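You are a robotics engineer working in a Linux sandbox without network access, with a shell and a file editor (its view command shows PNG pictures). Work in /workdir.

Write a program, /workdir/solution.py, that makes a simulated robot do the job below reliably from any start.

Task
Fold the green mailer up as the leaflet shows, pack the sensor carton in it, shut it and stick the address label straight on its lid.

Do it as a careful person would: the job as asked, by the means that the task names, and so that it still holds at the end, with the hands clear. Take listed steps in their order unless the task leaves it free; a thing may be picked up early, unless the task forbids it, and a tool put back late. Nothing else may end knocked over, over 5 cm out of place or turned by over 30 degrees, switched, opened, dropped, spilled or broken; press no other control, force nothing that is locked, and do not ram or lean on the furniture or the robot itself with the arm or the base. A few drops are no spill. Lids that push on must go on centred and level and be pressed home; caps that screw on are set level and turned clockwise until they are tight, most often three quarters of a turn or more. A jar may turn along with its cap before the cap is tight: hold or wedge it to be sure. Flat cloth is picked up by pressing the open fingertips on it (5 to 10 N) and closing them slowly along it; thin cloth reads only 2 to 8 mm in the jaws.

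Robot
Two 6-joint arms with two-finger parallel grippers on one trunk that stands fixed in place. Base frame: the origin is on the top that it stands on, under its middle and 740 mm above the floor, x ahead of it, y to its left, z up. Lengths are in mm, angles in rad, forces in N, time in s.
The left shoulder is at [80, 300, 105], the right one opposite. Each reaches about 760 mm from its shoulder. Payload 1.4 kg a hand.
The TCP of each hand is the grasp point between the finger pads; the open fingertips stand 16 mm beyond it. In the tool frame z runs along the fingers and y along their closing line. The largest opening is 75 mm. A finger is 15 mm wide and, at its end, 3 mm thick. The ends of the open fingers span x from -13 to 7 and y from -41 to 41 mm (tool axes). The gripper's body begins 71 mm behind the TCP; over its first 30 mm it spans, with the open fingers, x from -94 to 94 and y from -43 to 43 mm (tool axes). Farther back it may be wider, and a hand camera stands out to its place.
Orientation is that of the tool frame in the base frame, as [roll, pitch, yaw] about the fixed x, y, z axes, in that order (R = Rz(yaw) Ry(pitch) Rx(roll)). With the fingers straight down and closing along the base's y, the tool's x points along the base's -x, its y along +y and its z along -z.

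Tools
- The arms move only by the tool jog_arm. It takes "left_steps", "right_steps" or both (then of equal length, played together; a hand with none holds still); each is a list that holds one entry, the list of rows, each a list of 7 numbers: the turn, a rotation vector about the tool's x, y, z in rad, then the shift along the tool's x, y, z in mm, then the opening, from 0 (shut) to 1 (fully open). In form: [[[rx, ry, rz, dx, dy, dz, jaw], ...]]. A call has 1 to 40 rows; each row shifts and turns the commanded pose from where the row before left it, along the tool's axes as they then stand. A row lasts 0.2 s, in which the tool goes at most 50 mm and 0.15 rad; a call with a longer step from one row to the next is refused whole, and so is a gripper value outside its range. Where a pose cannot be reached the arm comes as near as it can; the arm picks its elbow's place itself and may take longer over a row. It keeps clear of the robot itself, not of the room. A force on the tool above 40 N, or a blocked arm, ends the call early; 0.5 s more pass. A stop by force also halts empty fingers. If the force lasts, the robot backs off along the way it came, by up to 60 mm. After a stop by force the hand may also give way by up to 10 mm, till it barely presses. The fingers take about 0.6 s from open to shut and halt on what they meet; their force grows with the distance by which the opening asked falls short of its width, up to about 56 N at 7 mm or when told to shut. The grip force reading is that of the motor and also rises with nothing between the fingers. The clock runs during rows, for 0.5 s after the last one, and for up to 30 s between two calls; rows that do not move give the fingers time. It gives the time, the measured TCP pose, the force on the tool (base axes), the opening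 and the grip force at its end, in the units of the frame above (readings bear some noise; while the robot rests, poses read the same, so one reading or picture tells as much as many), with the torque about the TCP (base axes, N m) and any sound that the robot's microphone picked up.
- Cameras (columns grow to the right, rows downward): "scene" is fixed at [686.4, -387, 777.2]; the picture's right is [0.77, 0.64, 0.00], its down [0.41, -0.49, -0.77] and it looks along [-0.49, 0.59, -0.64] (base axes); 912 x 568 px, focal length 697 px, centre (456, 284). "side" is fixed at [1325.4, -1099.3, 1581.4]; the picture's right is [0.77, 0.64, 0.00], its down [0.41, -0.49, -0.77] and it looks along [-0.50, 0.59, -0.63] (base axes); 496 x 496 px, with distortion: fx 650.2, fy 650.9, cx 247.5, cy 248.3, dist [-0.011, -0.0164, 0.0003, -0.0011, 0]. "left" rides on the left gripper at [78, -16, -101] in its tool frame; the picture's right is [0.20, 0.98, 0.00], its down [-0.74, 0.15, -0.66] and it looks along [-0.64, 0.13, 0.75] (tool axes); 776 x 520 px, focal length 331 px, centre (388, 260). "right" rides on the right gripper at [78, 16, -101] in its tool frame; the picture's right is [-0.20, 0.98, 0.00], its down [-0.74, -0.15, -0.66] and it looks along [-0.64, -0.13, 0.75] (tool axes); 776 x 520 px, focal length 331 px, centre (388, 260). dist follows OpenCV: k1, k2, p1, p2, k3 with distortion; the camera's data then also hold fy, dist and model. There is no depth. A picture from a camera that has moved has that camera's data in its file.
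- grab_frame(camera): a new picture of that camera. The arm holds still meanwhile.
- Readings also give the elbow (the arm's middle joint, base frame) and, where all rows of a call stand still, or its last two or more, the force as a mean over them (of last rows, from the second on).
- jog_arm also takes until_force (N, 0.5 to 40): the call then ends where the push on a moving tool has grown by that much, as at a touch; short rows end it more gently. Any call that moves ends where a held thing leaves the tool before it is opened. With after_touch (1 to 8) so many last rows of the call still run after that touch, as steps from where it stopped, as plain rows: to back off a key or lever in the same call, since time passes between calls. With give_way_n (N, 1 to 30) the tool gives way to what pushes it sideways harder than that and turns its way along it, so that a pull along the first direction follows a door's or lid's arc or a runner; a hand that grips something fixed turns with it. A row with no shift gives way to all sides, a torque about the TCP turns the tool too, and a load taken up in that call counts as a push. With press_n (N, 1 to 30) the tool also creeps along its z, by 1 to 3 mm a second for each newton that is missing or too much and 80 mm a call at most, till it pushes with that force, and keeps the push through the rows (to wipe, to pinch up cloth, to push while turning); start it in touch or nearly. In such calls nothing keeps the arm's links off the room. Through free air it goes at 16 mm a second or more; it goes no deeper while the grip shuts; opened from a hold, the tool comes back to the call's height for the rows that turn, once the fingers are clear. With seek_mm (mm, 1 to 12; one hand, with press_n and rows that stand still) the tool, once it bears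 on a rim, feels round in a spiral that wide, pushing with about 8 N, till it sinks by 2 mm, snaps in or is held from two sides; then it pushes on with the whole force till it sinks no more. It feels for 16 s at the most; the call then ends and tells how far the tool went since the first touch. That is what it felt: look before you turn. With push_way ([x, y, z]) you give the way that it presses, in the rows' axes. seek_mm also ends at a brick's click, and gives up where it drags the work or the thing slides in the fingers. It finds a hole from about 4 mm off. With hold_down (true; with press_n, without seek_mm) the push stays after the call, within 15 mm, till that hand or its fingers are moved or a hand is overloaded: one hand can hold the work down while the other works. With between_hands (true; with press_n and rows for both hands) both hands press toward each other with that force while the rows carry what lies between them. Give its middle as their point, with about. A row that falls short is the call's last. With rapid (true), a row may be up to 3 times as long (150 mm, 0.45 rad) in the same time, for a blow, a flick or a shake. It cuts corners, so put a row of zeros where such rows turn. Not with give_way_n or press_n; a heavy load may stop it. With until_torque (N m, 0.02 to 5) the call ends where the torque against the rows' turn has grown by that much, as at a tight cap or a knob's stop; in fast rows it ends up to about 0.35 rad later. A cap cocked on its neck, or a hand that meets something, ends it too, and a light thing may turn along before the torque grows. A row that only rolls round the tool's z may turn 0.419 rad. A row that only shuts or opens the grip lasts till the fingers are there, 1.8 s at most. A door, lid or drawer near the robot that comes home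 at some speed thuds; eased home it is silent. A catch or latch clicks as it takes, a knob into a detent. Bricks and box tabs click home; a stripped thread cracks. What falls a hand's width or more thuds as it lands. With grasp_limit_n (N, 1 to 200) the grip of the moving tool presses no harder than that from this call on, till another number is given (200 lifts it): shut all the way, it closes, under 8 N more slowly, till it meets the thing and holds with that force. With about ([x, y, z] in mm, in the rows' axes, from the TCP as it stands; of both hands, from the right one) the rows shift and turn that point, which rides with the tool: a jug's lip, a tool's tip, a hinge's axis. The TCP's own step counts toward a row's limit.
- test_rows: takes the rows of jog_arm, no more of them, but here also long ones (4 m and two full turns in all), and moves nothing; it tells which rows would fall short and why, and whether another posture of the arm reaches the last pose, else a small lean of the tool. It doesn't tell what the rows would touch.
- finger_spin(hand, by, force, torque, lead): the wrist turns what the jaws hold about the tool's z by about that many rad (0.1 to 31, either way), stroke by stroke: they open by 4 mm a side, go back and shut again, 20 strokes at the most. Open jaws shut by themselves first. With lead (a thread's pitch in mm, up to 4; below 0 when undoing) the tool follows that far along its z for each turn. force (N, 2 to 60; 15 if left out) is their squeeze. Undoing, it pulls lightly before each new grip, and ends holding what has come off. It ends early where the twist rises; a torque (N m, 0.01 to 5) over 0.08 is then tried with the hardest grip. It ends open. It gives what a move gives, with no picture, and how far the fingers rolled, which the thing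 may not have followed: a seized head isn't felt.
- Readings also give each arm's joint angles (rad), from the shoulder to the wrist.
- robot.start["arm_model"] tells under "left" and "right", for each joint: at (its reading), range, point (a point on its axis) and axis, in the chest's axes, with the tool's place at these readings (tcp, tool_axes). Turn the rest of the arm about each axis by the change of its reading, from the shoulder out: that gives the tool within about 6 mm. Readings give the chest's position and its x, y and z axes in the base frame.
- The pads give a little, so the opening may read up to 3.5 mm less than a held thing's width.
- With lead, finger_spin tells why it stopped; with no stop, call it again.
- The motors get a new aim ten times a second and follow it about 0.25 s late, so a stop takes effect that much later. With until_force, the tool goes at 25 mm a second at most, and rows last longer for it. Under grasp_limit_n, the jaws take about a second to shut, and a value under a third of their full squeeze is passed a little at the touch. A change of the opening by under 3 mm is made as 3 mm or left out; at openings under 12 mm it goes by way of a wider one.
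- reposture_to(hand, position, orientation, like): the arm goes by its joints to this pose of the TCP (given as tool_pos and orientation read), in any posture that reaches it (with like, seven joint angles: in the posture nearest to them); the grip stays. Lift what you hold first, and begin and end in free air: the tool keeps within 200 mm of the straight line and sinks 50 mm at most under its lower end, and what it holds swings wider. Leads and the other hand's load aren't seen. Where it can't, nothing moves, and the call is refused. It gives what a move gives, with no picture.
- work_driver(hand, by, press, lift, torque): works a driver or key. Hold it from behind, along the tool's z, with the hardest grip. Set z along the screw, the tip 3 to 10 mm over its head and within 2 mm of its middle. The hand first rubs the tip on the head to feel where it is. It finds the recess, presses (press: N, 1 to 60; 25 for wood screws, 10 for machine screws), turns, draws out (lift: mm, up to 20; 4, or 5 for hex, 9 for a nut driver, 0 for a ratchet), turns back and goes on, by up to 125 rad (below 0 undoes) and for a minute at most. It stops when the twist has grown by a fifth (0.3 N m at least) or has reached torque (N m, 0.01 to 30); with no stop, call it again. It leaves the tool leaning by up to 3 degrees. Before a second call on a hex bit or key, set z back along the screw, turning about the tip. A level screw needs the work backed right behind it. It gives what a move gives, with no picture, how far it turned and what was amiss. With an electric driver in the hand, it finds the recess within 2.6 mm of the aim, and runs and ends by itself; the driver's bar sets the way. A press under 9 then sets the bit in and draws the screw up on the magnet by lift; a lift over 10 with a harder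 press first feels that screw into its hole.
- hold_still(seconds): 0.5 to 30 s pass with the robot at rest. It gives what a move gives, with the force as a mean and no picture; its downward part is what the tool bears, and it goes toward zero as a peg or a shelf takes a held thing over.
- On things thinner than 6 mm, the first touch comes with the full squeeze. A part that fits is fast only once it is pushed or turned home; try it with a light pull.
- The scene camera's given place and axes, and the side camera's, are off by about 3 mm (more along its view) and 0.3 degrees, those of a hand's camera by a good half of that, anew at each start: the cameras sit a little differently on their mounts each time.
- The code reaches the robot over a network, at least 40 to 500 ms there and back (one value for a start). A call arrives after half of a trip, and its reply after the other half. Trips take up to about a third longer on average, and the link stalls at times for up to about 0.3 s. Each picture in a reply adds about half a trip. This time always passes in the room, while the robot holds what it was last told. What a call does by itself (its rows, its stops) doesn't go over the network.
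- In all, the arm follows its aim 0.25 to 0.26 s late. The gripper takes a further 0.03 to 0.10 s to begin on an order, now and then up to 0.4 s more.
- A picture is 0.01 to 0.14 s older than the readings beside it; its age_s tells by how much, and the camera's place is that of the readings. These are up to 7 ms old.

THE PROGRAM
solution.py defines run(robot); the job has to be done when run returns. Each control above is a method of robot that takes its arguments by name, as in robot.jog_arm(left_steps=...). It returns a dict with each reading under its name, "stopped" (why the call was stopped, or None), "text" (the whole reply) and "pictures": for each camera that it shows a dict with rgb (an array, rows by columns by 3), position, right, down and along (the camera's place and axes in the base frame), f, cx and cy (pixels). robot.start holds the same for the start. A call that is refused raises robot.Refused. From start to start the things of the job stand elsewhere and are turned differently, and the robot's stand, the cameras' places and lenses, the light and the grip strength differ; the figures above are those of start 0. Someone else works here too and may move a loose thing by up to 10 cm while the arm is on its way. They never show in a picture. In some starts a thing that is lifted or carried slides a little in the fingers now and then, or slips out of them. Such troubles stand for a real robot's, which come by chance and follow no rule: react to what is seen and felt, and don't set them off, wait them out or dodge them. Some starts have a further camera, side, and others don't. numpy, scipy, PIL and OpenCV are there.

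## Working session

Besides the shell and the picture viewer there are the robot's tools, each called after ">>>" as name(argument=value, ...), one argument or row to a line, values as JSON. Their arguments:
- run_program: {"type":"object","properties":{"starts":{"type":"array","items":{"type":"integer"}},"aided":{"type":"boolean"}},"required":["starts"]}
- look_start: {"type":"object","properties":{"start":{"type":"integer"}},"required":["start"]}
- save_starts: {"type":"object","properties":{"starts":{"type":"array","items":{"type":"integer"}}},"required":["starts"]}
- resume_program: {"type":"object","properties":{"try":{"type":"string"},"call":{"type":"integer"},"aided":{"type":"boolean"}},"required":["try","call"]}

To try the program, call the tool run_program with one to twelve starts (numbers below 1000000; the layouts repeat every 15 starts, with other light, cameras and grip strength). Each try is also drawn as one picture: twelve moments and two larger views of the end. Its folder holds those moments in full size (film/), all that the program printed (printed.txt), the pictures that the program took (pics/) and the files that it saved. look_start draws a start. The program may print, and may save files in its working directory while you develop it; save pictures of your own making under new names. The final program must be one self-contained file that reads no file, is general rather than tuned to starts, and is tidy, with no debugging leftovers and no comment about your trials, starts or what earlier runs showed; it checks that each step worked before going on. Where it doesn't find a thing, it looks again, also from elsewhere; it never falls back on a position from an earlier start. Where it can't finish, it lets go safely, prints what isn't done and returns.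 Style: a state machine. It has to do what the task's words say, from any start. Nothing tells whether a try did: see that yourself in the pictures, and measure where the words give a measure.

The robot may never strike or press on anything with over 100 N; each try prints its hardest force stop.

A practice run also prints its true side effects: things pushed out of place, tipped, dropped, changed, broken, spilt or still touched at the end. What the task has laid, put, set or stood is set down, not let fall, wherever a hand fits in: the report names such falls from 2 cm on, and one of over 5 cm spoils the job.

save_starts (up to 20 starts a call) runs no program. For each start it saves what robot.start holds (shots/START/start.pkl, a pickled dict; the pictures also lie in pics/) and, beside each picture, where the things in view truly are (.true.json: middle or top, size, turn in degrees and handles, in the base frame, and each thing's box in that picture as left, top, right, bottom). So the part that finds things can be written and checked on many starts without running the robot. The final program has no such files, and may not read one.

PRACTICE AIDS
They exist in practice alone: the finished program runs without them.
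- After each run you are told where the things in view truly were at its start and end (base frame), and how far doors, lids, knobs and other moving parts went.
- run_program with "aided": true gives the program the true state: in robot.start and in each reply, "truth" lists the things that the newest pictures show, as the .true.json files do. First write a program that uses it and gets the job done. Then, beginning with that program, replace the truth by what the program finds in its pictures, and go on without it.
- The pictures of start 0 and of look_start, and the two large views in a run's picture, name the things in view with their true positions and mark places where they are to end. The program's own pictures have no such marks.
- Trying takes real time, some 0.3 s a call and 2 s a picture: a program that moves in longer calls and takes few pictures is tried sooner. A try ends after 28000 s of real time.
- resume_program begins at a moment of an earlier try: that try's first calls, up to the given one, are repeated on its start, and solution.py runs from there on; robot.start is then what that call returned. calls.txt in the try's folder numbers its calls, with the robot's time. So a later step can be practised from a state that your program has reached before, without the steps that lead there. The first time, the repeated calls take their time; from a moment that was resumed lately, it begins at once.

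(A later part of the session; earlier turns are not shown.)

```bash
cd /workdir; ls; ls src dev bak; wc -l src/*.py; cat src/c_motion.py
```

```text
bak
dev
pics
runs
shots
solution.py
src
start0
v
bak:
01
02
03
04
05

dev:
__pycache__
build.py
cal.pkl
cal.py
dd.py
dds.sh
des.py
dj.py
dp.py
dry.py
ed.py
exp.py
flat.py
h.py
hand.py
lib.py
lk.py
lr.py
lrc.py
mont.py
o1.txt
o2.txt
old_a_geom.txt
old_b_vision.txt
old_dj.txt
old_e_pack_f2.txt
old_e_pack_squeeze.txt
old_e_pack_wedge.txt
pm.py
prim.py
rolls.py
sm.sh
stub.py
t1.py
t10.py
t11.py
t12.py
t2.py
t20.py
t21.py
t22.py
t23.py
t24.py
t25.py
t3.py
t30.py
t31.py
t32.py
t4.py
t40.py
t41.py
t42.py
t43.py
t44.py
t45.py
t46.py
t47.py
t48.py
t5.py
t50.py
t51.py
t52.py
t53.py
t54.py
t55.py
t56.py
t57.py
t58.py
t6.py
t60.py
t61.py
t62.py
t63.py
t7.py
t70.py
t71.py
t72.py
t8.py
t9.py
t90.py
t91.py
tf.py
tf0.py
tf2.py
tr.sh
tv.py
tv2.py
tvd.py
tvp.py
x1.py

src:
__pycache__
a_geom.py
b_vision.py
c_motion.py
d_fold.py
e_pack.py
f_label.py
g_job.py
   348 src/a_geom.py
   559 src/b_vision.py
   361 src/c_motion.py
   642 src/d_fold.py
   269 src/e_pack.py
   167 src/f_label.py
   225 src/g_job.py
  2571 total
from b_vision import *
from itertools import product


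# ---------------------------------------------------------------- moving

class Failed(Exception):
    """A step did not work."""


class Crowded(Failed):
    """The robot wants more room between its arms."""


class Step:
    """A true pose of the tool, its opening, and what it is to exert there (N at `point`, N mm).

    For planning it also tells how the mailer will then stand and which panels may be touched.
    """

    def __init__(self, pose, gap=0.0, force=(0, 0, 0), point=TIP, torque=(0, 0, 0), frames=None, touch=()):
        self.pose, self.gap, self.frames, self.touch = pose, gap, frames, touch
        self.force, self.point, self.torque, self.beside = force, point, torque, None

    def wrench(self):
        return np.r_[self.force, cross(self.pose[:3, :3] @ self.point, self.force) + self.torque]


def paired(steps):
    """The steps that the two hands make at the same time."""
    for hand in HANDS:
        steps[hand].beside = steps[opposite(hand)]
    return steps


class Obstacles:
    """What one arm has to keep clear of."""

    def __init__(self, cell, hand, frames=None, other=None, skip=()):
        self.cell, self.hand, self.arm = cell, hand, cell.arms[hand]
        frames = cell.tracker.frames() if frames is None else frames
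        clouds = [apply(frames[name], panel.cloud) for name, panel in PANELS.items() if name not in skip]
        clouds += [cloud for name, cloud in cell.things.items() if name not in skip]
        self.cloud = np.vstack(clouds)
        name = opposite(hand)
        q, gap = other or (cell.where(name) if name in cell.holding else (cell.parking[name], 0))
        tool, points, axes = cell.tracker.true_chain(name, q)
        self.other_links = cell.arms[name].links(points, axes)
        self.other_hand = apply(tool, np.vstack([part.cloud for part in cell.arms[name].hand_parts(gap)]))

    def over_table(self, points):
        return np.maximum(points[..., 2] - self.cell.floor, points[..., 0] - self.cell.table_edge - 5).min()

    def clearances(self, q, gap):
        """Room (mm) of the fingertips to the things, of the rest of the arm to them, and to the robot."""
        tool, points, axes = self.cell.tracker.true_chain(self.hand, q)
        parts, links = self.arm.hand_parts(gap), self.arm.links(points, axes)
        local = apply(inv(tool), self.cloud)
        local = np.vstack([local[np.abs(local + 90 * Z).max(1) < 170], 999 * Z])
        rooms = [min(part.distance(local) - CARD / 2, self.over_table(apply(tool, part.cloud))) for part in parts]
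        rooms += [min(capsule_distance(self.cloud, *link), self.over_table(link[1]) - link[2]) for link in links[1:]]
        corners = apply(tool, np.vstack([part.corners for part in parts[2:]]))
        spine = np.vstack([a + (b - a) * np.linspace(0, 1, 7)[:, None] for a, b, _ in links[2:4]])
        local = apply(inv(tool), self.other_hand)
        other = [part.distance(local) for part in parts]
        other += [capsule_distance(self.other_hand, *link) for link in links[2:]]
        other += [capsule_distance(corners, *link) for link in self.other_links]
        other += [capsule_distance(spine, *link) - 50 for link in self.other_links]
        own = [capsule_distance(corners, *capsule) for capsule in MAST + links[:2]]
        own += [capsule_distance(spine, *capsule) - 50 for capsule in MAST]
        own += [(points[5] - points[0]) @ cross(axes[1], Z) - 60, corners[:, 0].min() + 50]
        return min(rooms[:2]), min(rooms[2:]), min(min(own) - 5, (min(other) - self.cell.berth) / 2.5)

    def room(self, q, gap):
        return min(self.clearances(q, gap))

    def route(self, start, goal, gap, wanted=18.0):
        """Joint waypoints from start to goal that keep clear, by growing a tree from each end."""
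        reach = vec(400, 400, 350, 220, 220, 110)
        ends = [(q, min(wanted, self.room(q, gap) - 1)) for q in (start, goal)]

        def length(a, b):
            return np.linalg.norm((a - b) * reach, axis=-1)

        def clear_up_to(a, b, widening=0.12):
            last, count = a, int(length(a, b) / 14) + 1
            for q in a + (b - a) * (np.arange(1, count + 1) / count)[:, None]:
                need = min([wanted] + [least + widening * length(q, end) for end, least in ends])
                if self.room(q, gap) < need:
                    return last, False
                last = q
            return b, True

        def shortened(way):
            result, at = [], 0
            while at < len(way) - 1:
                at = next((i for i in range(len(way) - 1, at + 1, -1) if clear_up_to(way[at], way[i])[1]), at + 1)
                result.append(way[at])
            return result

        def drawn_back(q):
            pose = self.arm.pose(q)
            shifts = [-pose[:3, 2] * 45, 45 * Z, 80 * Z - pose[:3, 2] * 40, -pose[:3, 2] * 110,
                      90 * Y, -90 * Y, -70 * X]
            ends = [self.arm.solve(frame(shift) @ pose) for shift in shifts]
            return [[q]] + [[q, end] for end in ends if self.arm.margin(end) > 0.03 and clear_up_to(q, end, 0.02)[1]]

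        if clear_up_to(start, goal)[1]:
            return [goal]
        trees = [drawn_back(start), drawn_back(goal)]
        for first, second in sorted(product(*trees), key=lambda pair: len(pair[0] + pair[1])):
            if clear_up_to(first[-1], second[-1])[1]:
                return shortened(first + second[::-1])
        random = np.random.default_rng(0)
        low, high = (self.arm.limits + (0.08, -0.08)).T
        for attempt in range(250):
            centre = start + (goal - start) * random.random()
            aim = np.clip(centre + random.standard_normal(6) * (50 + attempt) / reach, low, high)
            ways = []
            for tree in trees if attempt % 2 else trees[::-1]:
                way = tree[length(np.array([way[-1] for way in tree]), aim).argmin()]
                aim, arrived = clear_up_to(way[-1], aim)
                if aim is way[-1]:
                    break
                tree.append(way + [aim])
                ways.append(tree[-1])
            if len(ways) == 2 and arrived:
                first, second = ways if attempt % 2 else ways[::-1]
                return shortened(first + second[-2::-1])
        if wanted > 5:
            return self.route(start, goal, gap, wanted / 2.2)
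        raise Failed("found no free way for the %s arm" % self.hand)


AMPLE = 14.0  # mm of room, beyond which more is no better
BERTHS = (5, 25, 40, 60)  # mm kept from the other arm; the next is tried when the robot wants more


def opposite(hand):
    return RIGHT if hand == LEFT else LEFT


PARKING = {hand: frame((165, y, 180), attitude(vec(0.1, y / 1900, -1), vec(-1, -y / 250, 0)))
           for hand, y in ((LEFT, 525), (RIGHT, -525))}


class Cell:
    """The robot, moved by true poses, and what is known of the things around it."""

    def __init__(self, robot):
        self.robot, self.readings, self.clicks = robot, robot.start, 0
        self.troubles = Failed, robot.Refused, np.linalg.LinAlgError
        self.arms = {hand: Arm(robot.start, hand) for hand in HANDS}
        self.tracker = Tracker(self.arms)
        self.aim = {hand: read_pose(robot.start, hand) for hand in HANDS}
        self.opening = {hand: self.gap(hand) for hand in HANDS}
        self.berth = BERTHS[0]
        self.correction = {hand: np.zeros(3) for hand in HANDS}
        self.table_edge, self.floor = np.inf, LABEL_HEIGHT
        self.things, self.holding, self.adrift = {}, {}, set()
        self.parking = {hand: self.arms[hand].solve(PARKING[hand]) for hand in HANDS}

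    def take_in(self, readings):
        self.readings = readings
        self.clicks += readings["text"].count("click")

    def joints(self, hand):
        return read_joints(self.readings, hand)

    def pose(self, hand):
        return self.tracker.true_pose(self.readings, hand)

    def gap(self, hand):
        return self.readings[hand + "_finger_gap"]

    def where(self, hand):
        return self.joints(hand), self.gap(hand)

    def planned_joints(self, hand, step):
        q = self.arms[hand].solve(step.pose)
        return None if q is None else q - self.tracker[hand, "zero"]

    def rate(self, hand, steps, floor=0.0):
        """The least room (about mm) that these steps (with no hand named: pairs of steps) leave,
        to things, to the robot and to the joints' stops."""
        checked, worst = [], np.inf
        for hand, step in product([hand], steps) if hand else (item for pair in steps for item in pair.items()):
            q = self.planned_joints(hand, step)
            worst = min(worst, np.degrees(self.arms[hand].margin(q)) - 3)
            if worst < floor:
                return -np.inf
            checked.append((hand, q, step))
        for hand, q, step in checked[::-2] + checked[-2::-2]:
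            other = step.beside and (self.planned_joints(opposite(hand), step.beside), step.beside.gap)
            _, rest, robot = Obstacles(self, hand, step.frames, other, step.touch).clearances(q, step.gap)
            worst = min(worst, max(rest + 2, (rest + 8) / 6), robot)
            if worst < floor:
                return -np.inf
        return worst

    def choose(self, what, steps_of, options):
        """The best of options (bonus, hand, details), by the room that `steps_of(*details)` leave plus bonus."""
        for least in (0.0, -1.5):
            best, bar = None, -np.inf
            for bonus, hand, details in sorted(options, key=lambda option: -option[0]):
                if AMPLE + bonus > bar:
                    score = bonus + min(AMPLE, self.rate(hand, steps_of(*details), max(least, bar - bonus)))
                    if score > bar:
                        best, bar = (hand, details), score
            if best:
                return best
        raise Failed("found no room to " + what)

    def aims(self, hand, steps):
        """The poses to command for these steps: soft joints need a lead to exert a force."""
        arm, result = self.arms[hand], []
        for step in steps:
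            q = self.tracker.joints_for(hand, frame(self.correction[hand]) @ step.pose)
            if q is None:
                raise Failed("the %s arm can't reach a pose" % hand)
            lead = arm.jacobian(q)[1].T @ step.wrench() / 1000 / SERVO_STIFFNESS
            result.append((arm.pose(np.clip(q + lead, *(arm.limits + (0.01, -0.01)).T)), step.gap))
        return result

    def as_rows(self, hand, aims):
        moves = [inv(before) @ pose for (before, _), (pose, _) in zip([(self.aim[hand], 0), *aims], aims)]
        return {hand + "_steps": [[np.r_[logv(move[:3, :3]), move[:3, 3], np.clip(gap / 75, 0, 1)].tolist()
                                   for move, (_, gap) in zip(moves, aims)]]}

    def passes(self, hand, aims):
        """Ask the robot whether it would let the hand go through these aims beside the other arm."""
        if opposite(hand) not in self.holding and self.parked(opposite(hand)):
            return True
        rows = self.as_rows(hand, aims[::-1 - len(aims) // 40][::-1])
        return "other arm" not in self.robot.test_rows(**rows)["text"]

    def jog(self, **call):
        """False if the call was stopped or broken off."""
        try:
            self.take_in(self.robot.jog_arm(**call))
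            return not self.readings["stopped"]
        except self.robot.Refused:
            self.wait(0.5)
            return False

    def play(self, aims, pace, turn=0.14, **options):
        """Run through the aims of one hand or both, by at most `pace` mm a row. False if it was stopped."""
        rows, last = {hand: [] for hand in aims}, {hand: (self.aim[hand], self.opening[hand]) for hand in aims}
        for index in range(max(map(len, aims.values()))):
            goals = {hand: way[min(index, len(way) - 1)] for hand, way in aims.items()}
            moves = [inv(last[hand][0]) @ goal[0] for hand, goal in goals.items()]
            count = int(max(max(np.linalg.norm(M[:3, 3]) / pace, np.linalg.norm(logv(M[:3, :3])) / turn)
                            for M in moves)) + 1
            for hand, (pose, gap) in goals.items():
                before = last[hand][1] if min(last[hand][1], gap) > 12 else gap
                rows[hand] += [(blend(last[hand][0], pose, t), before * (1 - t) + gap * t)
                               for t in np.arange(1, count + 1) / count]
            last = goals
        for first in range(0, len(rows[hand]), 40):
            call = {}
            for hand in aims:
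                part = rows[hand][first:first + 40]
                call.update(self.as_rows(hand, part))
                self.aim[hand], self.opening[hand] = part[-1]
            ended = self.jog(**call, **options)
            astray = {hand: self.aim[hand] for hand in HANDS
                      if not ended or hand + " hand out of reach" in self.readings["text"]}
            for hand in astray:
                self.aim[hand] = read_pose(self.readings, hand)
                self.adrift.add(hand)
            for hand in set(astray) & set(self.holding) - set(aims):  # a stop slackens the holding hand too
                self.play({hand: [(astray[hand], self.opening[hand])]}, 10)
            if astray:
                return False
        return True

    def anchor(self, hand):
        """After a stop the robot's aim is known only roughly: set it anew, in free air."""
        aim = self.aim[hand]
        if hand in self.adrift or np.linalg.norm((aim - read_pose(self.readings, hand))[:3, 3]) > 22:
            self.take_in(self.robot.reposture_to(
                hand=hand, position=aim[:3, 3].tolist(), like=self.readings[hand + "_joint angles"],
                orientation=Rotation.from_matrix(aim[:3, :3]).as_euler("xyz").tolist()))
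            self.adrift.discard(hand)

    def move(self, hand, steps, pace=15, **options):
        return self.play({hand: self.aims(hand, steps)}, pace, **options)

    def trim(self, hand, step, axes=np.eye(3), times=2):
        """Correct this and the following commands by what the fingertips miss of a step, along the given axes."""
        for _ in range(times):
            miss = axes.T @ axes @ (apply(step.pose, TIP) - apply(self.pose(hand), TIP))
            if np.linalg.norm(miss) < 1.2:
                break
            miss *= min(1, 15 / np.linalg.norm(miss))
            self.correction[hand] += miss
            self.play({hand: [(frame(miss) @ self.aim[hand], self.opening[hand])]}, 10)

    def bear(self, hand, force):
        """Make the fingertips exert a further force where they are."""
        arm = self.arms[hand]
        q = arm.solve(self.aim[hand])
        lead = arm.jacobian(q)[1].T @ Step(self.aim[hand], force=force).wrench() / 1000 / SERVO_STIFFNESS
        self.play({hand: [(arm.pose(q + lead), self.opening[hand])]}, 10)

    def hold_down(self, hand, force, gap):
        """Press down until released; the fingers then open to `gap`."""
        self.holding[hand] = self.aim[hand], gap
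        self.bear(hand, -force * Z)

    def release(self):
        while self.holding:
            hand, (unloaded, gap) = self.holding.popitem()
            self.play({hand: [(unloaded, self.opening[hand])]}, 10)
            self.draw_off(hand, gap, 45)

    def draw_off(self, hand, gap, distance):
        """Open the fingers where they are and draw them back."""
        self.opening[hand], aim = gap, self.aim[hand]
        self.play({hand: [(aim, gap)] * 3 + [(aim @ frame(-distance * Z), gap)]}, 15)

    def set_gap(self, hand, gap, **options):
        self.opening[hand] = gap
        return self.play({hand: [(self.aim[hand], gap)]}, 1, **options)

    def way_to(self, hand, pose, gap):
        """Aims that lead through free air to a pose."""
        arm, start = self.arms[hand], self.joints(hand)
        goal = self.tracker.joints_for(hand, pose)
        if goal is None:
            raise Failed("the %s arm can't reach a pose" % hand)
        obstacles = Obstacles(self, hand, other=self.where(opposite(hand)))
        for wanted in (18, 28, 40):
            way, aims = [start] + obstacles.route(start, goal, max(gap, self.gap(hand)), wanted), []
            for a, b in zip(way, way[1:]):
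                count = int(np.abs((b - a) * (1.2, 1.2, 1, 1, 1, 1)).max() / 0.11) + 1
                aims += [(arm.pose(a + (b - a) * t), gap) for t in np.arange(1, count + 1) / count]
            if self.passes(hand, aims):
                return aims
        raise Crowded("the %s arm can't get past the other one" % hand)

    def travel(self, hand, pose, gap=0.0):
        """Go to a pose; where the robot falls short on the way, go on from there."""
        for _ in range(3):
            aims = self.way_to(hand, pose, gap)
            self.correction[hand][:] = 0
            if self.play({hand: aims}, 48, 0.148):
                return self.anchor(hand)
            if self.readings["stopped"]:
                break
        raise Failed("the %s arm did not get through" % hand)

    def parked(self, hand):
        return np.abs(self.joints(hand) - self.parking[hand]).max() < 0.15

    def park(self, hand):
        if hand not in self.holding and not self.parked(hand):
            self.travel(hand, PARKING[hand])

    def wait(self, seconds):
        self.take_in(self.robot.hold_still(seconds=seconds))
```

```bash
cd /workdir; cat src/a_geom.py
```

```text
import cv2
import numpy as np
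from scipy.ndimage import map_coordinates
from scipy.spatial import ConvexHull, cKDTree
from scipy.spatial.transform import Rotation

LEFT, RIGHT = "left", "right"
HANDS = (LEFT, RIGHT)
X, Y, Z = np.eye(3)


# ---------------------------------------------------------------- geometry

def vec(*v):
    return np.array(v, float)


def unit(v):
    return np.asarray(v, float) / np.linalg.norm(v)


def sin(degrees):
    return np.sin(np.radians(degrees))


def cos(degrees):
    return np.cos(np.radians(degrees))


def cross(a, b):
    return vec(a[1] * b[2] - a[2] * b[1], a[2] * b[0] - a[0] * b[2], a[0] * b[1] - a[1] * b[0])


def rotv(v):
    return cv2.Rodrigues(np.asarray(v, float))[0]


def logv(R):
    return Rotation.from_matrix(R).as_rotvec()


def rot(axis, degrees):
    return rotv(np.asarray(axis, float) * np.radians(degrees))


def frame(p=(0, 0, 0), R=np.eye(3), blank=np.eye(4)):
    T = blank.copy()
    T[:3, :3], T[:3, 3] = R, p
    return T


def inv(T):
    return frame(-T[:3, :3].T @ T[:3, 3], T[:3, :3].T)


def apply(T, points):
    return np.asarray(points, float) @ T[:3, :3].T + T[:3, 3]


def turn_about(point, axis, degrees):
    R = rot(axis, degrees)
    return frame(point - R @ point, R)


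def blend(A, B, t):
    R = A[:3, :3] @ rotv(t * logv(A[:3, :3].T @ B[:3, :3]))
    return frame(A[:3, 3] * (1 - t) + B[:3, 3] * t, R)


def orthonormal(M):
    u, _, vt = np.linalg.svd(M)
    return u @ vt


def attitude(along, camera_side):
    """Tool axes with the fingers pointing `along` and the camera toward `camera_side`."""
    z = unit(along)
    x = unit(camera_side - z * (z @ camera_side))
    return np.array([x, cross(z, x), z]).T


def aimed(heading, pitch, roll):
    """Tool axes with the fingers toward `heading`, `pitch` under the level; the camera is on top at roll 0."""
    return rot(Z, heading) @ rot(Y, 90 + pitch) @ rot(Z, 180 + roll)


def placed(point, R, tool_point):
    """The tool pose with axes R that puts `tool_point` (tool frame) at `point`."""
    return frame(np.asarray(point, float) - R @ np.asarray(tool_point, float), R)


def cuboid(xs, ys, zs):
    return np.array([(x, y, z) for x in xs for y in ys for z in zs], float)


def block(low, high):
    """Points all over the walls and the top of an upright block."""
    grid = cuboid(*(np.linspace(a, b, int((b - a) / 12) + 2) for a, b in zip(low, high)))
    return grid[np.isclose(grid, high).any(1) | np.isclose(grid, low)[:, :2].any(1)]


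# ---------------------------------------------------------------- the arms

JOINTS = [0, 1, 3, 4, 5, 6]
SERVO_STIFFNESS = vec(80, 80, 80, 10, 10, 10)  # N m / rad
TIP = vec(-3, 0, 16)                           # middle of the fingertips, tool frame
BALL = np.array([unit(p) for p in cuboid((-1, 0, 1), (-1, 0, 1), (-1, 0, 1)) if p.any()])


class Arm:
    """Kinematics of one arm, in terms of its readings."""

    def __init__(self, start, hand):
        model, chest = start["arm_model"][hand], vec(*start["chest position"])
        self.home = np.array(model["at"])[JOINTS]
        self.limits = np.array(model["range"])[JOINTS]
        self.points = np.array(model["point"])[JOINTS] + chest
        self.axes = np.array([unit(a) for a in np.array(model["axis"])[JOINTS]])
        self.tool = frame(model["tcp"] + chest, orthonormal(np.array(model["tool_axes"]).T))
        self.camera_y = -18 if hand == LEFT else 18
        self.parts = {}
        self.limits[1, 0] = -0.9    # the upper arm doesn't lean far back
        self.limits[2] = 0.35, 2.8  # the elbow is neither straight nor folded onto the arm
        wrist = self.points[5] + self.axes[5] * ((self.points[4] - self.points[5]) @ self.axes[5])
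        self.wrist = apply(inv(self.tool), wrist)
        self.radial, self.across = np.cross(self.axes[1], Z), np.cross(self.axes[5], self.axes[4])
        self.plane = [self.flat(point) for point in (*self.points[1:4], wrist)]

    def chain(self, q):
        """The tool pose, and a point on and the direction of each joint's axis."""
        T, points, axes = np.eye(4), [], []
        for p, a, d in zip(self.points, self.axes, q - self.home):
            points.append(apply(T, p))
            axes.append(T[:3, :3] @ a)
            R = rotv(a * d)
            T = T @ frame(p - R @ p, R)
        return T @ self.tool, np.array(points), np.array(axes)

    def pose(self, q):
        return self.chain(q)[0]

    def jacobian(self, q):
        T, points, axes = self.chain(q)
        return T, np.vstack([np.cross(axes, T[:3, 3] - points).T, axes.T])

    def flat(self, point):
        """A place in the arm's plane at its home readings, as reach + 1j * height."""
        return (point - self.points[0]) @ self.radial + 1j * point[2]

    def solve(self, T):
        """The joint angles for pose T, stops aside; None if it is too far."""
        wrist = apply(T, self.wrist) - self.points[0]
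        swing = np.angle((wrist[0] + 1j * wrist[1]) / (self.radial[0] + 1j * self.radial[1]))
        R = rotv(-swing * Z) @ T[:3, :3] @ self.tool[:3, :3].T
        now, home = R @ self.axes[5], self.axes[5]
        yaw = np.arcsin(home @ self.axes[1]) - np.arcsin(np.clip(now @ self.axes[1], -1, 1))
        yaw *= np.sign(self.across @ self.axes[1])
        pitch = -np.angle((now @ self.radial + 1j * now[2]) / (home @ self.radial + 1j * home[2]))
        shoulder, elbow, knuckle, rest = self.plane
        goal = (np.hypot(*wrist[:2]) + 1j * (wrist[2] + self.points[0][2])
                - (rest - knuckle) * np.exp(-1j * pitch) - shoulder)
        upper, fore = elbow - shoulder, knuckle - elbow
        cosine = (abs(goal) ** 2 + abs(upper) ** 2 - abs(fore) ** 2) / (2 * abs(goal) * abs(upper))
        if abs(cosine) > 1:
            return None
        raised = goal / abs(goal) * abs(upper) * np.exp(1j * np.arccos(cosine))
        first, second = -np.angle(raised / upper), -np.angle((goal - raised) / fore)
        rolled = (rotv(pitch * self.axes[1]) @ rotv(yaw * self.axes[4])).T @ R @ self.axes[4]
        roll = np.arctan2(rolled @ self.across, rolled @ self.axes[4])
        turns = vec(swing * self.axes[0][2], first, second - first, pitch - second, yaw, roll)
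        middle = self.limits.mean(1)
        return middle + (self.home + turns - middle + np.pi) % (2 * np.pi) - np.pi

    def margin(self, q):
        """The least distance of the joints from their stops."""
        return -np.inf if q is None else np.minimum(q - self.limits[:, 0], self.limits[:, 1] - q).min()

    def weight_torques(self, q):
        """Rough torques (N m) that the arm's own weight puts on its joints."""
        T, P, axes = self.chain(q)
        places = np.array([(P[1] + P[2]) / 2, (P[2] + P[3]) / 2, P[3], P[4], P[5], apply(T, (-44, 0, -90))])
        masses, borne_by = vec(1.4, 1.0, 0.4, 0.4, 0.4, 0.7), vec(1, 2, 3, 3, 4, 5)
        borne = masses * (borne_by >= np.arange(6)[:, None])
        levers = borne @ places - borne.sum(1)[:, None] * P
        return 9.8e-3 * (levers[:, 0] * axes[:, 1] - levers[:, 1] * axes[:, 0])

    def hand_parts(self, gap):
        """The convex bodies (tool frame) that cover the two fingers, the rail, the motor and the camera."""
        gap = round(gap)
        if gap not in self.parts:
            tip = np.array([(4, 0, 16), (-9, 0, 16), (4, 3, 16), (-9, 3, 16), (5, 0, -17), (-40, 0, -17),
                            (5, 8, -17), (-40, 8, -17)], float) + (0, gap / 2, 0)
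            root = np.array([(5, 0, -17), (-40, 0, -17), (5, 8, -17), (-40, 8, -17), (5, -2, -52), (5, 27, -42),
                             (-108, -2, -52), (-108, 34, -44)], float) + (0, gap / 2, 0)
            half, mirror = max(56, gap / 2 + 45), (1, -1, 1)
            self.parts[gap] = [Body(points) for points in (
                tip, tip * mirror, root, root * mirror, cuboid((-100, 5), (-half, half), (-82, -50)),
                cuboid((-76, -16), (-30, 30), (-215, -82)), cuboid((-16, 80), (-24, 24), (-124, -108)),
                BALL * 22 + (86, self.camera_y, -111))]
        return self.parts[gap]

    def links(self, joint_points, joint_axes):
        """The foot, the links and the wrist's motor as capsules: two ends and a radius each."""
        P = joint_points
        return [(P[0] * (1, 1, 0) + 30 * Z, P[1], 52), (P[1], P[2], 48), (P[2], P[3], 68), (P[3], P[5], 48),
                (P[4], P[4] + 28 * joint_axes[4], 38)]


class Body:
    """A convex body."""

    def __init__(self, points):
        hull = ConvexHull(points)
        self.corners, self.planes = points[hull.vertices], np.unique(hull.equations.round(4), axis=0)
        pairs = self.corners[:, None], self.corners[None]
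        spots = np.vstack([(pairs[0] * t + pairs[1] * (1 - t)).reshape(-1, 3) for t in (0, 0.2, 0.4)])
        self.cloud = np.vstack([self.corners, spots[np.unique((spots / 16).round(), axis=0, return_index=True)[1]]])

    def distance(self, points):
        return (points @ self.planes[:, :3].T + self.planes[:, 3]).max(1).min()


def capsule_distance(points, a, b, radius):
    along = np.clip((points - a) @ (b - a) / ((b - a) @ (b - a)), 0, 1)
    return np.linalg.norm(points - a - along[:, None] * (b - a), axis=1).min() - radius


# ---------------------------------------------------------------- the mailer
# Mailer frame: origin on the table under the middle of the base, x toward the front wall, z up.
# Sides are named by the sign of y.

CARD = 3.0
HALF_DEPTH, HALF_WIDTH = 56.5, 88.0
WALL = 58.0
SIDES = (1, -1)


class Panel:
    """One stiff panel of the blank; it folds upward about its crease."""

    def __init__(self, parent, crease, outward, corners, cut):
        self.parent = parent
        self.crease = vec(*crease, CARD / 2)
        self.outward = vec(*outward, 0)
        self.axis = np.cross(self.outward, Z)
        self.corners = np.array(corners, float)
        self.length = ((self.corners - crease) @ outward).max()
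        self.stiffness = 0.031 * np.ptp(self.corners @ self.axis[:2])  # N mm / degree
        hull = cv2.convexHull(self.corners.astype(np.float32))[:, 0].astype(float)
        edges = np.roll(hull, -1, 0) - hull
        inward = np.c_[-edges[:, 1], edges[:, 0]] / np.linalg.norm(edges, axis=1)[:, None]
        self.fence = inward, (inward * hull).sum(1)
        low, high = hull.min(0), hull.max(0)
        grid = cuboid(np.arange(low[0], high[0], 12), np.arange(low[1], high[1], 12), [0])[:, :2]
        rim = [a + e * t for a, e in zip(hull, edges) for t in np.arange(0, 1, 7 / np.linalg.norm(e))]
        cloud = np.vstack([grid[self.depth_inside(grid) > 4], rim])
        self.cloud = np.c_[cloud, np.full(len(cloud), CARD / 2)]
        self.faces = [np.c_[hull, np.full(len(hull), z)] for z in (0, CARD)]
        self.slab = np.vstack(self.faces)
        cuts, outline = self.along([np.array(line, float) for line in cut]), self.along([np.vstack([hull, hull[0]])])
        if len(cuts):
            outline = outline[cKDTree(cuts[:, :3]).query(outline[:, :3])[0] > 4]
        self.spots, self.normals = np.hsplit(np.vstack([cuts, outline]), 2)
        self.cut = np.arange(len(self.spots)) < len(cuts)

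    def along(self, lines):
        """Spots on these lines of the panel's rim, each followed by its outward normal."""
        rows = [np.zeros((0, 6))]
        for a, b in (pair for line in lines for pair in zip(line, line[1:])):
            count, normal = int(np.linalg.norm(b - a) / 4), unit((b - a)[::-1] * (1, -1))
            normal *= np.sign(normal @ (a - self.corners.mean(0)))
            rows += [np.r_[a + (b - a) * (i + 0.5) / count, 0, normal, 0] for i in range(count)]
        return np.vstack(rows)

    def depth_inside(self, xy):
        return (xy @ self.fence[0].T - self.fence[1]).min(-1)


def make_panels():
    def both(half):
        return half + [(u, -v) for u, v in half[::-1]]

    def each(*lines):
        return [[(u, s * v) for u, v in line] for line in lines for s in SIDES]

    tuck = [(-225, 73.3), (-258, 72.6), (-267.4, 69.2), (-273.2, 63), (-276.5, 55)]
    panels = {
        "base": Panel(None, (0, 0), (1, 0), both([(-56.5, 88), (56.5, 88)]),
                      each([(19, 80.0), (41, 80.0)], [(-19, 80.0), (-41, 80.0)])),
        "front": Panel("base", (56.5, 0), (1, 0), both([(56.5, 85), (114.5, 85)]),
                       each([(114.5, 12), (114.5, 84)])),
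        "back": Panel("base", (-56.5, 0), (-1, 0), both([(-56.5, 85), (-115, 85)]), []),
        "lid": Panel("back", (-115, 0), (-1, 0), both([(-115, 77), (-225, 77)]), []),
        "tuck": Panel("lid", (-225, 0), (-1, 0), both(tuck), [both(tuck)]),
    }
    for s in SIDES:
        def side(points):
            return [(u, s * v) for u, v in points]

        for wall, f in (("front", 1), ("back", -1)):
            ear = side([(f * u, v) for u, v in
                        [(112.5, 85), (111, 113), (97, 138), (63.5, 138), (60.5, 135), (60, 85)]])
            panels[wall + " ear", s] = Panel(wall, (0, s * 85), (0, s), ear, [ear])
        outer = side([(58.2, 88), (58.2, 146.4), (-58.2, 146.4), (-58.2, 88)])
        panels["outer", s] = Panel("base", (0, s * 88), (0, s), outer, [outer[:2], outer[2:]])
        panels["top", s] = Panel(("outer", s), (0, s * 146.4), (0, s),
                                 side([(54, 146.4), (54, 153), (-54, 153), (-54, 146.4)]), [])
        inner = side([(54, 153), (51.1, 209.6), (-51.1, 209.6), (-54, 153)])
        panels["inner", s] = Panel(("top", s), (0, s * 153), (0, s), inner,
                                   [side([(54, 153), (51.1, 209.6), (41, 209.6)]), side([(19, 209.6), (-19, 209.6)]),
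                                    side([(-41, 209.6), (-51.1, 209.6), (-54, 153)])])
        wing = side([(-218.3, 77), (-201.3, 126.7), (-164, 126.7), (-155, 121.5), (-142.6, 113), (-128.8, 101),
                     (-118.6, 85.3), (-117, 77)])
        panels["wing", s] = Panel("lid", (0, s * 77), (0, s), wing, [wing[:-1]])
    return panels


PANELS = make_panels()
CREASES = list(PANELS)[1:]


def hangs_on(name, crease):
    return name is not None and (name == crease or hangs_on(PANELS[name].parent, crease))


CARRIES = {crease: np.array([hangs_on(name, crease) for name in PANELS]) for crease in CREASES}


def panel_frames(base, angles):
    """For each panel the motion that takes it from the flat blank to where it is."""
    frames = {"base": base}
    for name in CREASES:
        panel = PANELS[name]
        frames[name] = frames[panel.parent] @ turn_about(panel.crease, panel.axis, angles[name])
    return frames


def panels_hit(frames, eye, points):
    """For each panel, how far along the rays from `eye` (1 = at `points`) it is met; inf for a miss."""
    hits = []
    for name, T in frames.items():
        start, rays = apply(inv(T), eye), T[:3, :3].T @ (points - eye).T
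        face = CARD if start[2] > CARD / 2 else 0.0
        t = (face - start[2]) / np.where(np.abs(rays[2]) < 1e-9, 1e-9, rays[2])
        inward, limits = PANELS[name].fence
        inside = (inward @ (start[:2, None] + rays[:2] * t) > limits[:, None]).all(0)
        hits.append(np.where(inside & (t > 0), t, np.inf))
    return np.array(hits)
```

```bash
cd /workdir; cat src/d_fold.py | head -330
```

```text
from c_motion import *
from contextlib import suppress
from functools import lru_cache, partial


# ---------------------------------------------------------------- working the card

LID_BACK = 8  # degrees by which the lid is kept leaning back
GRIP = 48    # N
EAR_STAGES = (-25, 0, 35, 70, 105, 145)
WORKER = {1: RIGHT, -1: LEFT}
WINGS = {hand: ("wing", side) for side, hand in WORKER.items()}
LOCKED = {"outer": 90, "top": 86, "inner": 94, "front ear": 90, "back ear": 90}
SPRUNG = {"outer": 52, "top": 50, "inner": 60, "front ear": 86, "back ear": 85}
KEEPS = 0.6  # share of a fold that stays after it has been held for some seconds


@lru_cache(maxsize=500)
def frames_at(x, y, yaw, *angles):
    return panel_frames(frame((x, y, 0), rot(Z, yaw)), dict(zip(CREASES, angles)))


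class Folder(Cell):
    """Ways to watch the mailer, and to lift, grip, drag and fold its panels."""

    def __init__(self, robot):
        super().__init__(robot)
        self.views, self.riders = [], {}

    def posed(self, folds=(), place=None):
        """The panels' frames with some creases, or the mailer's place, changed."""
        folds = dict(folds)
        return frames_at(*(self.tracker["base"] if place is None else place),
                         *(folds.get(name, self.tracker.angle(name)) for name in CREASES))

    def expect(self, folds=(), sigma=6.0, shift=3.0, place=None):
        """Tell the tracker what a move should have done."""
        for name, angle in dict(folds).items():
            if name not in self.tracker.fixed:
                self.tracker.reset(name, angle, sigma)
        if place is not None:
            self.tracker["base"][:] = place
        self.tracker.loosen("base", [shift, shift, shift / 2])

    def view(self, camera, covering=()):
        picture = self.robot.grab_frame(camera=camera)["pictures"][camera]
        riders = [apply(self.tracker.base(), corners) for corners in self.riders.values()]
        return self.tracker.prepare(View(camera, picture, self.readings), [*self.things.values(), *riders, *covering])

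    def look(self, *hands, covering=()):
        """Bring the tracker up to date with the scene camera and these hands' cameras."""
        self.views = [self.view(camera, covering) for camera in (*hands, "scene")]
        if not self.tracker.update(self.views) and len(self.tracker.matched) >= 60:
            raise Failed("lost sight of the mailer")

    def viewpoints(self, hand, target, distances, steepness, room=30, most_tilt=50):
        """Up to 40 poses from which a hand's camera looks down at a point, with joint angles and way of looking."""
        random, obstacles = np.random.default_rng(0), Obstacles(self, hand, other=self.where(opposite(hand)))
        side, found = 1 if hand == LEFT else -1, []
        eye, gaze = vec(78, -16 * side, -101), unit((-0.35, 0.07 * side, 0.93))
        for first, tilt, second in random.random((4000, 3)) * (360, most_tilt, 360):
            R = rot(Z, first) @ rot(Y, 180 + tilt) @ rot(Z, second)
            if -(R @ gaze)[2] > sin(steepness) and len(found) < 40:
                pose = placed(target - R @ gaze * random.uniform(*distances), R, eye)
                q = self.arms[hand].solve(pose)
                if self.arms[hand].margin(q) > 0.15 and obstacles.room(q, 0) > room:
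                    found.append((pose, q, R @ gaze))
        return found

    def calibrate(self, hand, count):
        """Look at the mailer from several sides, so that the tracker learns the arm's errors. Gives the views."""
        self.park(opposite(hand))
        poses, used = self.viewpoints(hand, apply(self.tracker.base(), -15 * X), (210, 310), 38), [self.joints(hand)]
        views = []
        for index in range(count if poses else 0):
            gaps = [min(np.linalg.norm((q - old) * (1, 1, 1, 1, 1, 0.6)) for old in used) for _, q, _ in poses]
            pose, q, _ = poses[np.argmax(gaps) if index else np.argmin(gaps)]
            used.append(q)
            self.travel(hand, pose)
            self.look(hand)
            views.append(self.views[0])
        return views

    def view_from_above(self, point, distances=(230, 300)):
        """Pictures of a point by the nearer hand, from a new side: one, or none if it can't get there."""
        hand = LEFT if point[1] > 0 else RIGHT
        self.park(opposite(hand))
        poses = [(np.abs(q - self.joints(hand)).max(), pose)
                 for pose, q, _ in self.viewpoints(hand, point, distances, 65)]
        if not poses:
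            return []
        self.travel(hand, min(poses, key=lambda entry: (entry[0] < 0.3, entry[0]))[1])
        return [self.view(hand)]

    def seek(self, what, finder, views):
        """A thing's place and the view that shows it: one of these, else by following hints and searching the table."""
        spots, hints = list(cuboid((130, 300), range(-520, 521, 260), [40])), []
        spots.sort(key=lambda spot: np.linalg.norm(spot - self.tracker.base()[:3, 3]))
        while spots:
            for view in views:
                self.tracker.hide_robot(view)
                place, sure = finder(view)
                if sure:
                    return place, view
                if place is not None and sum(np.linalg.norm(place[:2] - hint) < 80 for hint in hints) < 3:
                    hints.append(place[:2])
                    spots.insert(0, vec(*place[:2], 40))
            views = self.view_from_above(spots.pop(0))
        raise Failed("did not find " + what)

    def arrive(self, hand, steps):
        first, planned = next(iter(steps)), self.tracker["base"].copy()
        self.travel(hand, first.pose, first.gap)
        self.look(hand)
        if np.abs((self.tracker["base"] - planned) * (1, 1, 2)).max() > 16:
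            raise Failed("the mailer is not where it was")

    def approach(self, what, steps_of, options):
        """Choose a plan for one hand, go to its first step and look from there."""
        try:
            for self.berth in BERTHS:
                hand, details = self.choose(what, steps_of, options)
                self.park(opposite(hand))
                with suppress(Crowded):
                    self.arrive(hand, steps_of(*details))
                    if self.passes(hand, self.aims(hand, [step for step in steps_of(*details) if not step.beside])):
                        self.trace(what, hand, details)
                        return hand, details
            raise Failed("found no room between the arms to " + what)
        finally:
            self.berth = BERTHS[0]

    def press_steps(self, spot, heading, pitch, roll):
        """The shut fingers come down on a spot of the base."""
        base = self.tracker.base()
        R = base[:3, :3] @ aimed(heading, pitch, roll)
        down = placed(apply(base, (*spot, CARD + 3 * cos(pitch))), R, TIP)
        return [Step(frame(20 * Z - R[:, 2] * 25) @ down), Step(frame(4 * Z) @ down),
                *[Step(frame(-2 * Z) @ down, force=-2 * Z)] * 3, Step(down, force=-7 * Z)]

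    def pin_down(self, hand):
        """Hold the base down with a fingertip, clear of the back wall's way up; the front wall may give a little."""
        side, front = 1 if hand == LEFT else -1, self.tracker.angle("front") - 12
        stages = [self.posed({"front": front}), self.posed({"front": front, "back": 90, "lid": 0})]

        def steps_of(*aim):
            above, *_, down = self.press_steps(*aim)
            return [above] + [Step(down.pose, frames=frames, touch=["base"]) for frames in stages]

        options = [(-u / 10, hand, ((u, -side * v), side * heading, pitch, side * roll)) for u, v, heading, pitch, roll
                   in product((15, 27), (30, 55), (130, 150, 170), (60, 70, 80), (135, 180, -135))]
        _, aim = self.approach("hold the base down", steps_of, options)
        self.move(hand, self.press_steps(*aim)[:-1], 10)
        self.hold_down(hand, 22, 0)
        self.trace("pins", hand)
        self.expect(shift=2)

    def slide(self, shift):
        """Draw the flat blank along the table under a fingertip."""
        def steps_of(*aim):
            steps = self.press_steps((-35, 0), *aim)
            return steps + [Step(frame(shift * t) @ steps[-1].pose, force=4 * unit(shift) - 8 * Z)
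                            for t in (0, 0.65, 1.3)]

        options = [(pitch / 10, hand, (heading, pitch, roll))
                   for hand, heading, pitch, roll in product(HANDS, (0, 90, -90), (90, 70, 50), (0, 180))]
        hand, details = self.approach("slide the blank", steps_of, options)
        self.move(hand, steps_of(*details), 10)
        self.trace("slid", hand)
        pose = self.pose(hand)
        self.move(hand, [Step(pose), Step(frame(20 * Z - pose[:3, 2] * 25) @ pose)], 12)
        self.expect(shift=5 + 0.25 * np.linalg.norm(shift), place=self.tracker["base"] + 0.9 * shift)
        self.look(hand)

    # The front wall is first lifted where it juts over the table's edge: one fingertip presses behind
    # its crease, the other takes its cut edge, and the hand swings about the first.

    def pinch_steps(self, across, swing, flip):
        panel, frames = PANELS["front"], self.posed()
        outward, axis = (frames["base"][:3, :3] @ v for v in (panel.outward, panel.axis))
        R = attitude(-Z, flip * axis)
        side = np.sign(R[:, 1] @ outward)
        edge = apply(frames["front"], (HALF_DEPTH + WALL, across, CARD / 2))
        behind = min(22.0, 68 - WALL * cos(self.tracker.angle("front")))
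        press = apply(frames["base"], (HALF_DEPTH - behind, across, CARD))
        dip = min(0.0, edge[2] - 13.5)

        def step(height, gap, force, turned):
            inner = TIP - side * (gap / 2 + 1.5) * Y
            pose = placed(press - outward * 1.5 + height * Z, rot(axis, turned) @ R, inner)
            return Step(pose, gap, -force * Z, inner, axis * 3 * (turned - dip), frames, ["front"])

        return [step(40 + edge[2], 75, 0, dip), step(5, 75, 0, dip), step(-2, 75, 2, dip), step(0, 75, 18, dip)] + [
            step(0, 67 - 12 * t * t, 18 + 4 * t, dip + (swing - dip) * t) for t in np.linspace(0, 1, 8)] + [
            step(45, 75, 0, swing)]

    def overhang(self, across):
        return apply(self.tracker.base(), (HALF_DEPTH + WALL, across, 0))[0] - self.table_edge

    def pinch_up(self, places):
        options = [(swing / 2, hand, (across, swing, flip))
                   for swing, hand, across, flip in product((45, 38, 31, 24), HANDS, places, SIDES)]
        hand, details = self.approach("lift the front wall", self.pinch_steps, options)
        steps = self.pinch_steps(*details)
        for step in steps[4:-1]:
            step.gap = 0
        self.move(hand, steps[:2], 20)
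        self.trim(hand, steps[1], np.eye(3)[:2], 1)
        outward = self.tracker.base()[:3, 0]
        for _ in range(3):
            self.move(hand, steps[1:2] + steps[2:3] * 3 + steps[3:4], 6)
            self.trace("pressed", hand)
            miss = outward @ apply(steps[3].pose - self.pose(hand), TIP)
            if abs(miss) < 3.5:
                break
            self.move(hand, steps[1:2], 6)
            self.correction[hand] += outward * miss
        self.move(hand, steps[4:5] * 3, 20, grasp_limit_n=9)
        self.trace("pinched", hand)
        self.move(hand, steps[5:-1], 10, turn=0.06)
        self.trace("swung", hand)
        self.wait(4)
        self.move(hand, [Step(steps[-2].pose, 75)], 20)
        self.move(hand, steps[-1:], 20)
        rest = self.tracker.angle("front")
        self.expect({"front": max(rest, 0.5 * rest + 0.8 * details[1])}, 10, 6)
        self.look(hand)

    # A raised panel is gripped by its faces; the fingers may come steeper than it stands.

    def grip_step(self, name, grip, frames, gap=0.0, back=0.0, **load):
        spot, lean, flip = grip
        panel = PANELS[name]
        along, closing = panel.axis * sin(lean) - panel.outward * cos(lean), flip * Z
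        R = np.array([cross(closing, along), closing, along]).T
        pose = frames[name] @ placed(vec(*spot, CARD / 2) + panel.outward * back, R, TIP)
        return Step(pose, gap, frames=frames, touch=[name], **load)

    def grip_depth(self, name, grip):
        return PANELS[name].length - PANELS[name].outward @ (vec(*grip[0], 0) - PANELS[name].crease)

    def scoop_steps(self, name, grip, steep):
        """From clear of the panel's edge to round it, with open fingers that stand at the angle `steep`."""
        depth, spot = self.grip_depth(name, grip), (*grip[0], CARD / 2)
        frames, final = self.posed(), self.posed({name: steep})
        span = depth * sin(steep - self.tracker.angle(name))
        for back in (depth + 12, 0):
            step = self.grip_step(name, grip, final, span + CARD + 22, back)
            step.pose[:3, 3] += apply(frames[name], spot) - apply(final[name], spot) - final[name][:3, 2] * span / 2
            step.frames = frames
            yield step

    def scoop(self, hand, name, grip, steep):
        """The fingers wedge the panel lightly, then bend it to their own angle as they shut."""
        steps = list(self.scoop_steps(name, grip, steep))
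        self.move(hand, steps[:1])
        self.trim(hand, steps[0], times=1)
        self.move(hand, steps[1:], 12)
        self.trace("around", hand)
        if steep - self.tracker.angle(name) > 15:
            self.set_gap(hand, 0, grasp_limit_n=8)
            self.trace("wedged", hand)
        self.move(hand, [self.grip_step(name, grip, self.posed({name: steep}))], 4, grasp_limit_n=GRIP)
        if self.gap(hand) > 3.5:
            self.set_gap(hand, 0)
        self.trace("gripped", hand)
        if not 1 < self.gap(hand) < 6:
            self.let_go(hand, name, grip)
            raise Failed("the fingers missed a panel")
        self.expect({name: steep}, 3, 4)

    def let_go(self, hand, name, grip):
        self.draw_off(hand, 24, (self.grip_depth(name, grip) + 16) / cos(grip[1]))

    def drag_way(self, goal):
        """Places that lead the mailer to the goal, turning it clockwise, clear of the other things."""
        start = self.tracker["base"].copy()
        outline = apply(inv(self.tracker.base()), np.vstack([apply(T, PANELS[name].cloud[::4])
                                                             for name, T in self.posed({"front": 90}).items()]))
        feet = [BALL * 55 + foot for foot in (0, *(arm.points[1] for arm in self.arms.values()))]
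        things = cKDTree(np.vstack([*self.things.values(), *feet])[:, :2])
        turn = goal[2] - start[2]
        count = int(max(abs(turn) / 14, np.linalg.norm(goal[:2] - start[:2]) / 30)) + 1
        way = [start]
        for left in range(count, 0, -1):
            plain = way[-1] + (goal - way[-1]) / left
            turned = (outline @ rot(Z, plain[2]).T)[:, :2]

            def cost(place):
                room = things.query(turned + place[:2], distance_upper_bound=60)[0].min()
                return (np.linalg.norm(place - plain) + 4 * max(0, 30 - room)
                        + 4 * max(0, place[0] + turned[:, 0].mean() - self.table_edge + 35))

            way.append(min(plain + cuboid(range(-30, 31, 10), range(-30, 31, 10), [0]), key=cost)
                       if left > 1 else goal)
        return way

    def front_grips(self, depth):
        return [((HALF_DEPTH + WALL - depth, v), lean, flip)
                for v, lean, flip in product((0, -30, 30, -55, 55), range(-40, 41, 10), SIDES)]

    def drag(self, goal):
        """Grip the front wall and take the mailer toward the goal, as far as one grip allows."""
        way, rest = self.drag_way(goal), self.tracker.angle("front")
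        upright = max(rest, 88)
        stages = [self.posed({"front": upright}, place) for place in way]
        settled = max(rest, 0.52 * upright)

        def leaving(grip, end):
            for back in (0, 0, 38):
                step = self.grip_step("front", grip, stages[end], 24 + 0.6 * (upright - settled), back)
                step.pose[:3, 3] -= stages[end]["front"][:3, 2] * (step.gap - 20) / 2
                yield step

        def steps_of(grip, steep, end):
            yield from self.scoop_steps("front", grip, steep)
            yield from leaving(grip, end)
            yield from (self.grip_step("front", grip, frames) for frames in stages[end::-2])

        options = [(3 * end - extra / 8, hand, (grip, rest + extra, end)) for end, extra, hand, grip
                   in product(range(len(way) - 1, 0, -2), (0, 20, 34, 47), HANDS, self.front_grips(28))
                   if rest + extra <= max(rest, 85)]
        hand, (grip, steep, end) = self.approach("drag the mailer", steps_of, options)
        self.scoop(hand, "front", grip, steep)
        raising = [self.posed({"front": angle}) for angle in np.linspace(steep, upright, 4)[1:]]
        self.move(hand, [self.grip_step("front", grip, frames, force=-Z) for frames in raising + stages[1:end + 1]], 16)
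        self.trim(hand, self.grip_step("front", grip, stages[end]), np.eye(3)[:2], 1)
        self.trace("dragged %d of %d" % (end, len(way) - 1), hand)
        self.move(hand, list(leaving(grip, end)))
        self.expect({"front": settled}, 6, 8, way[end])
```

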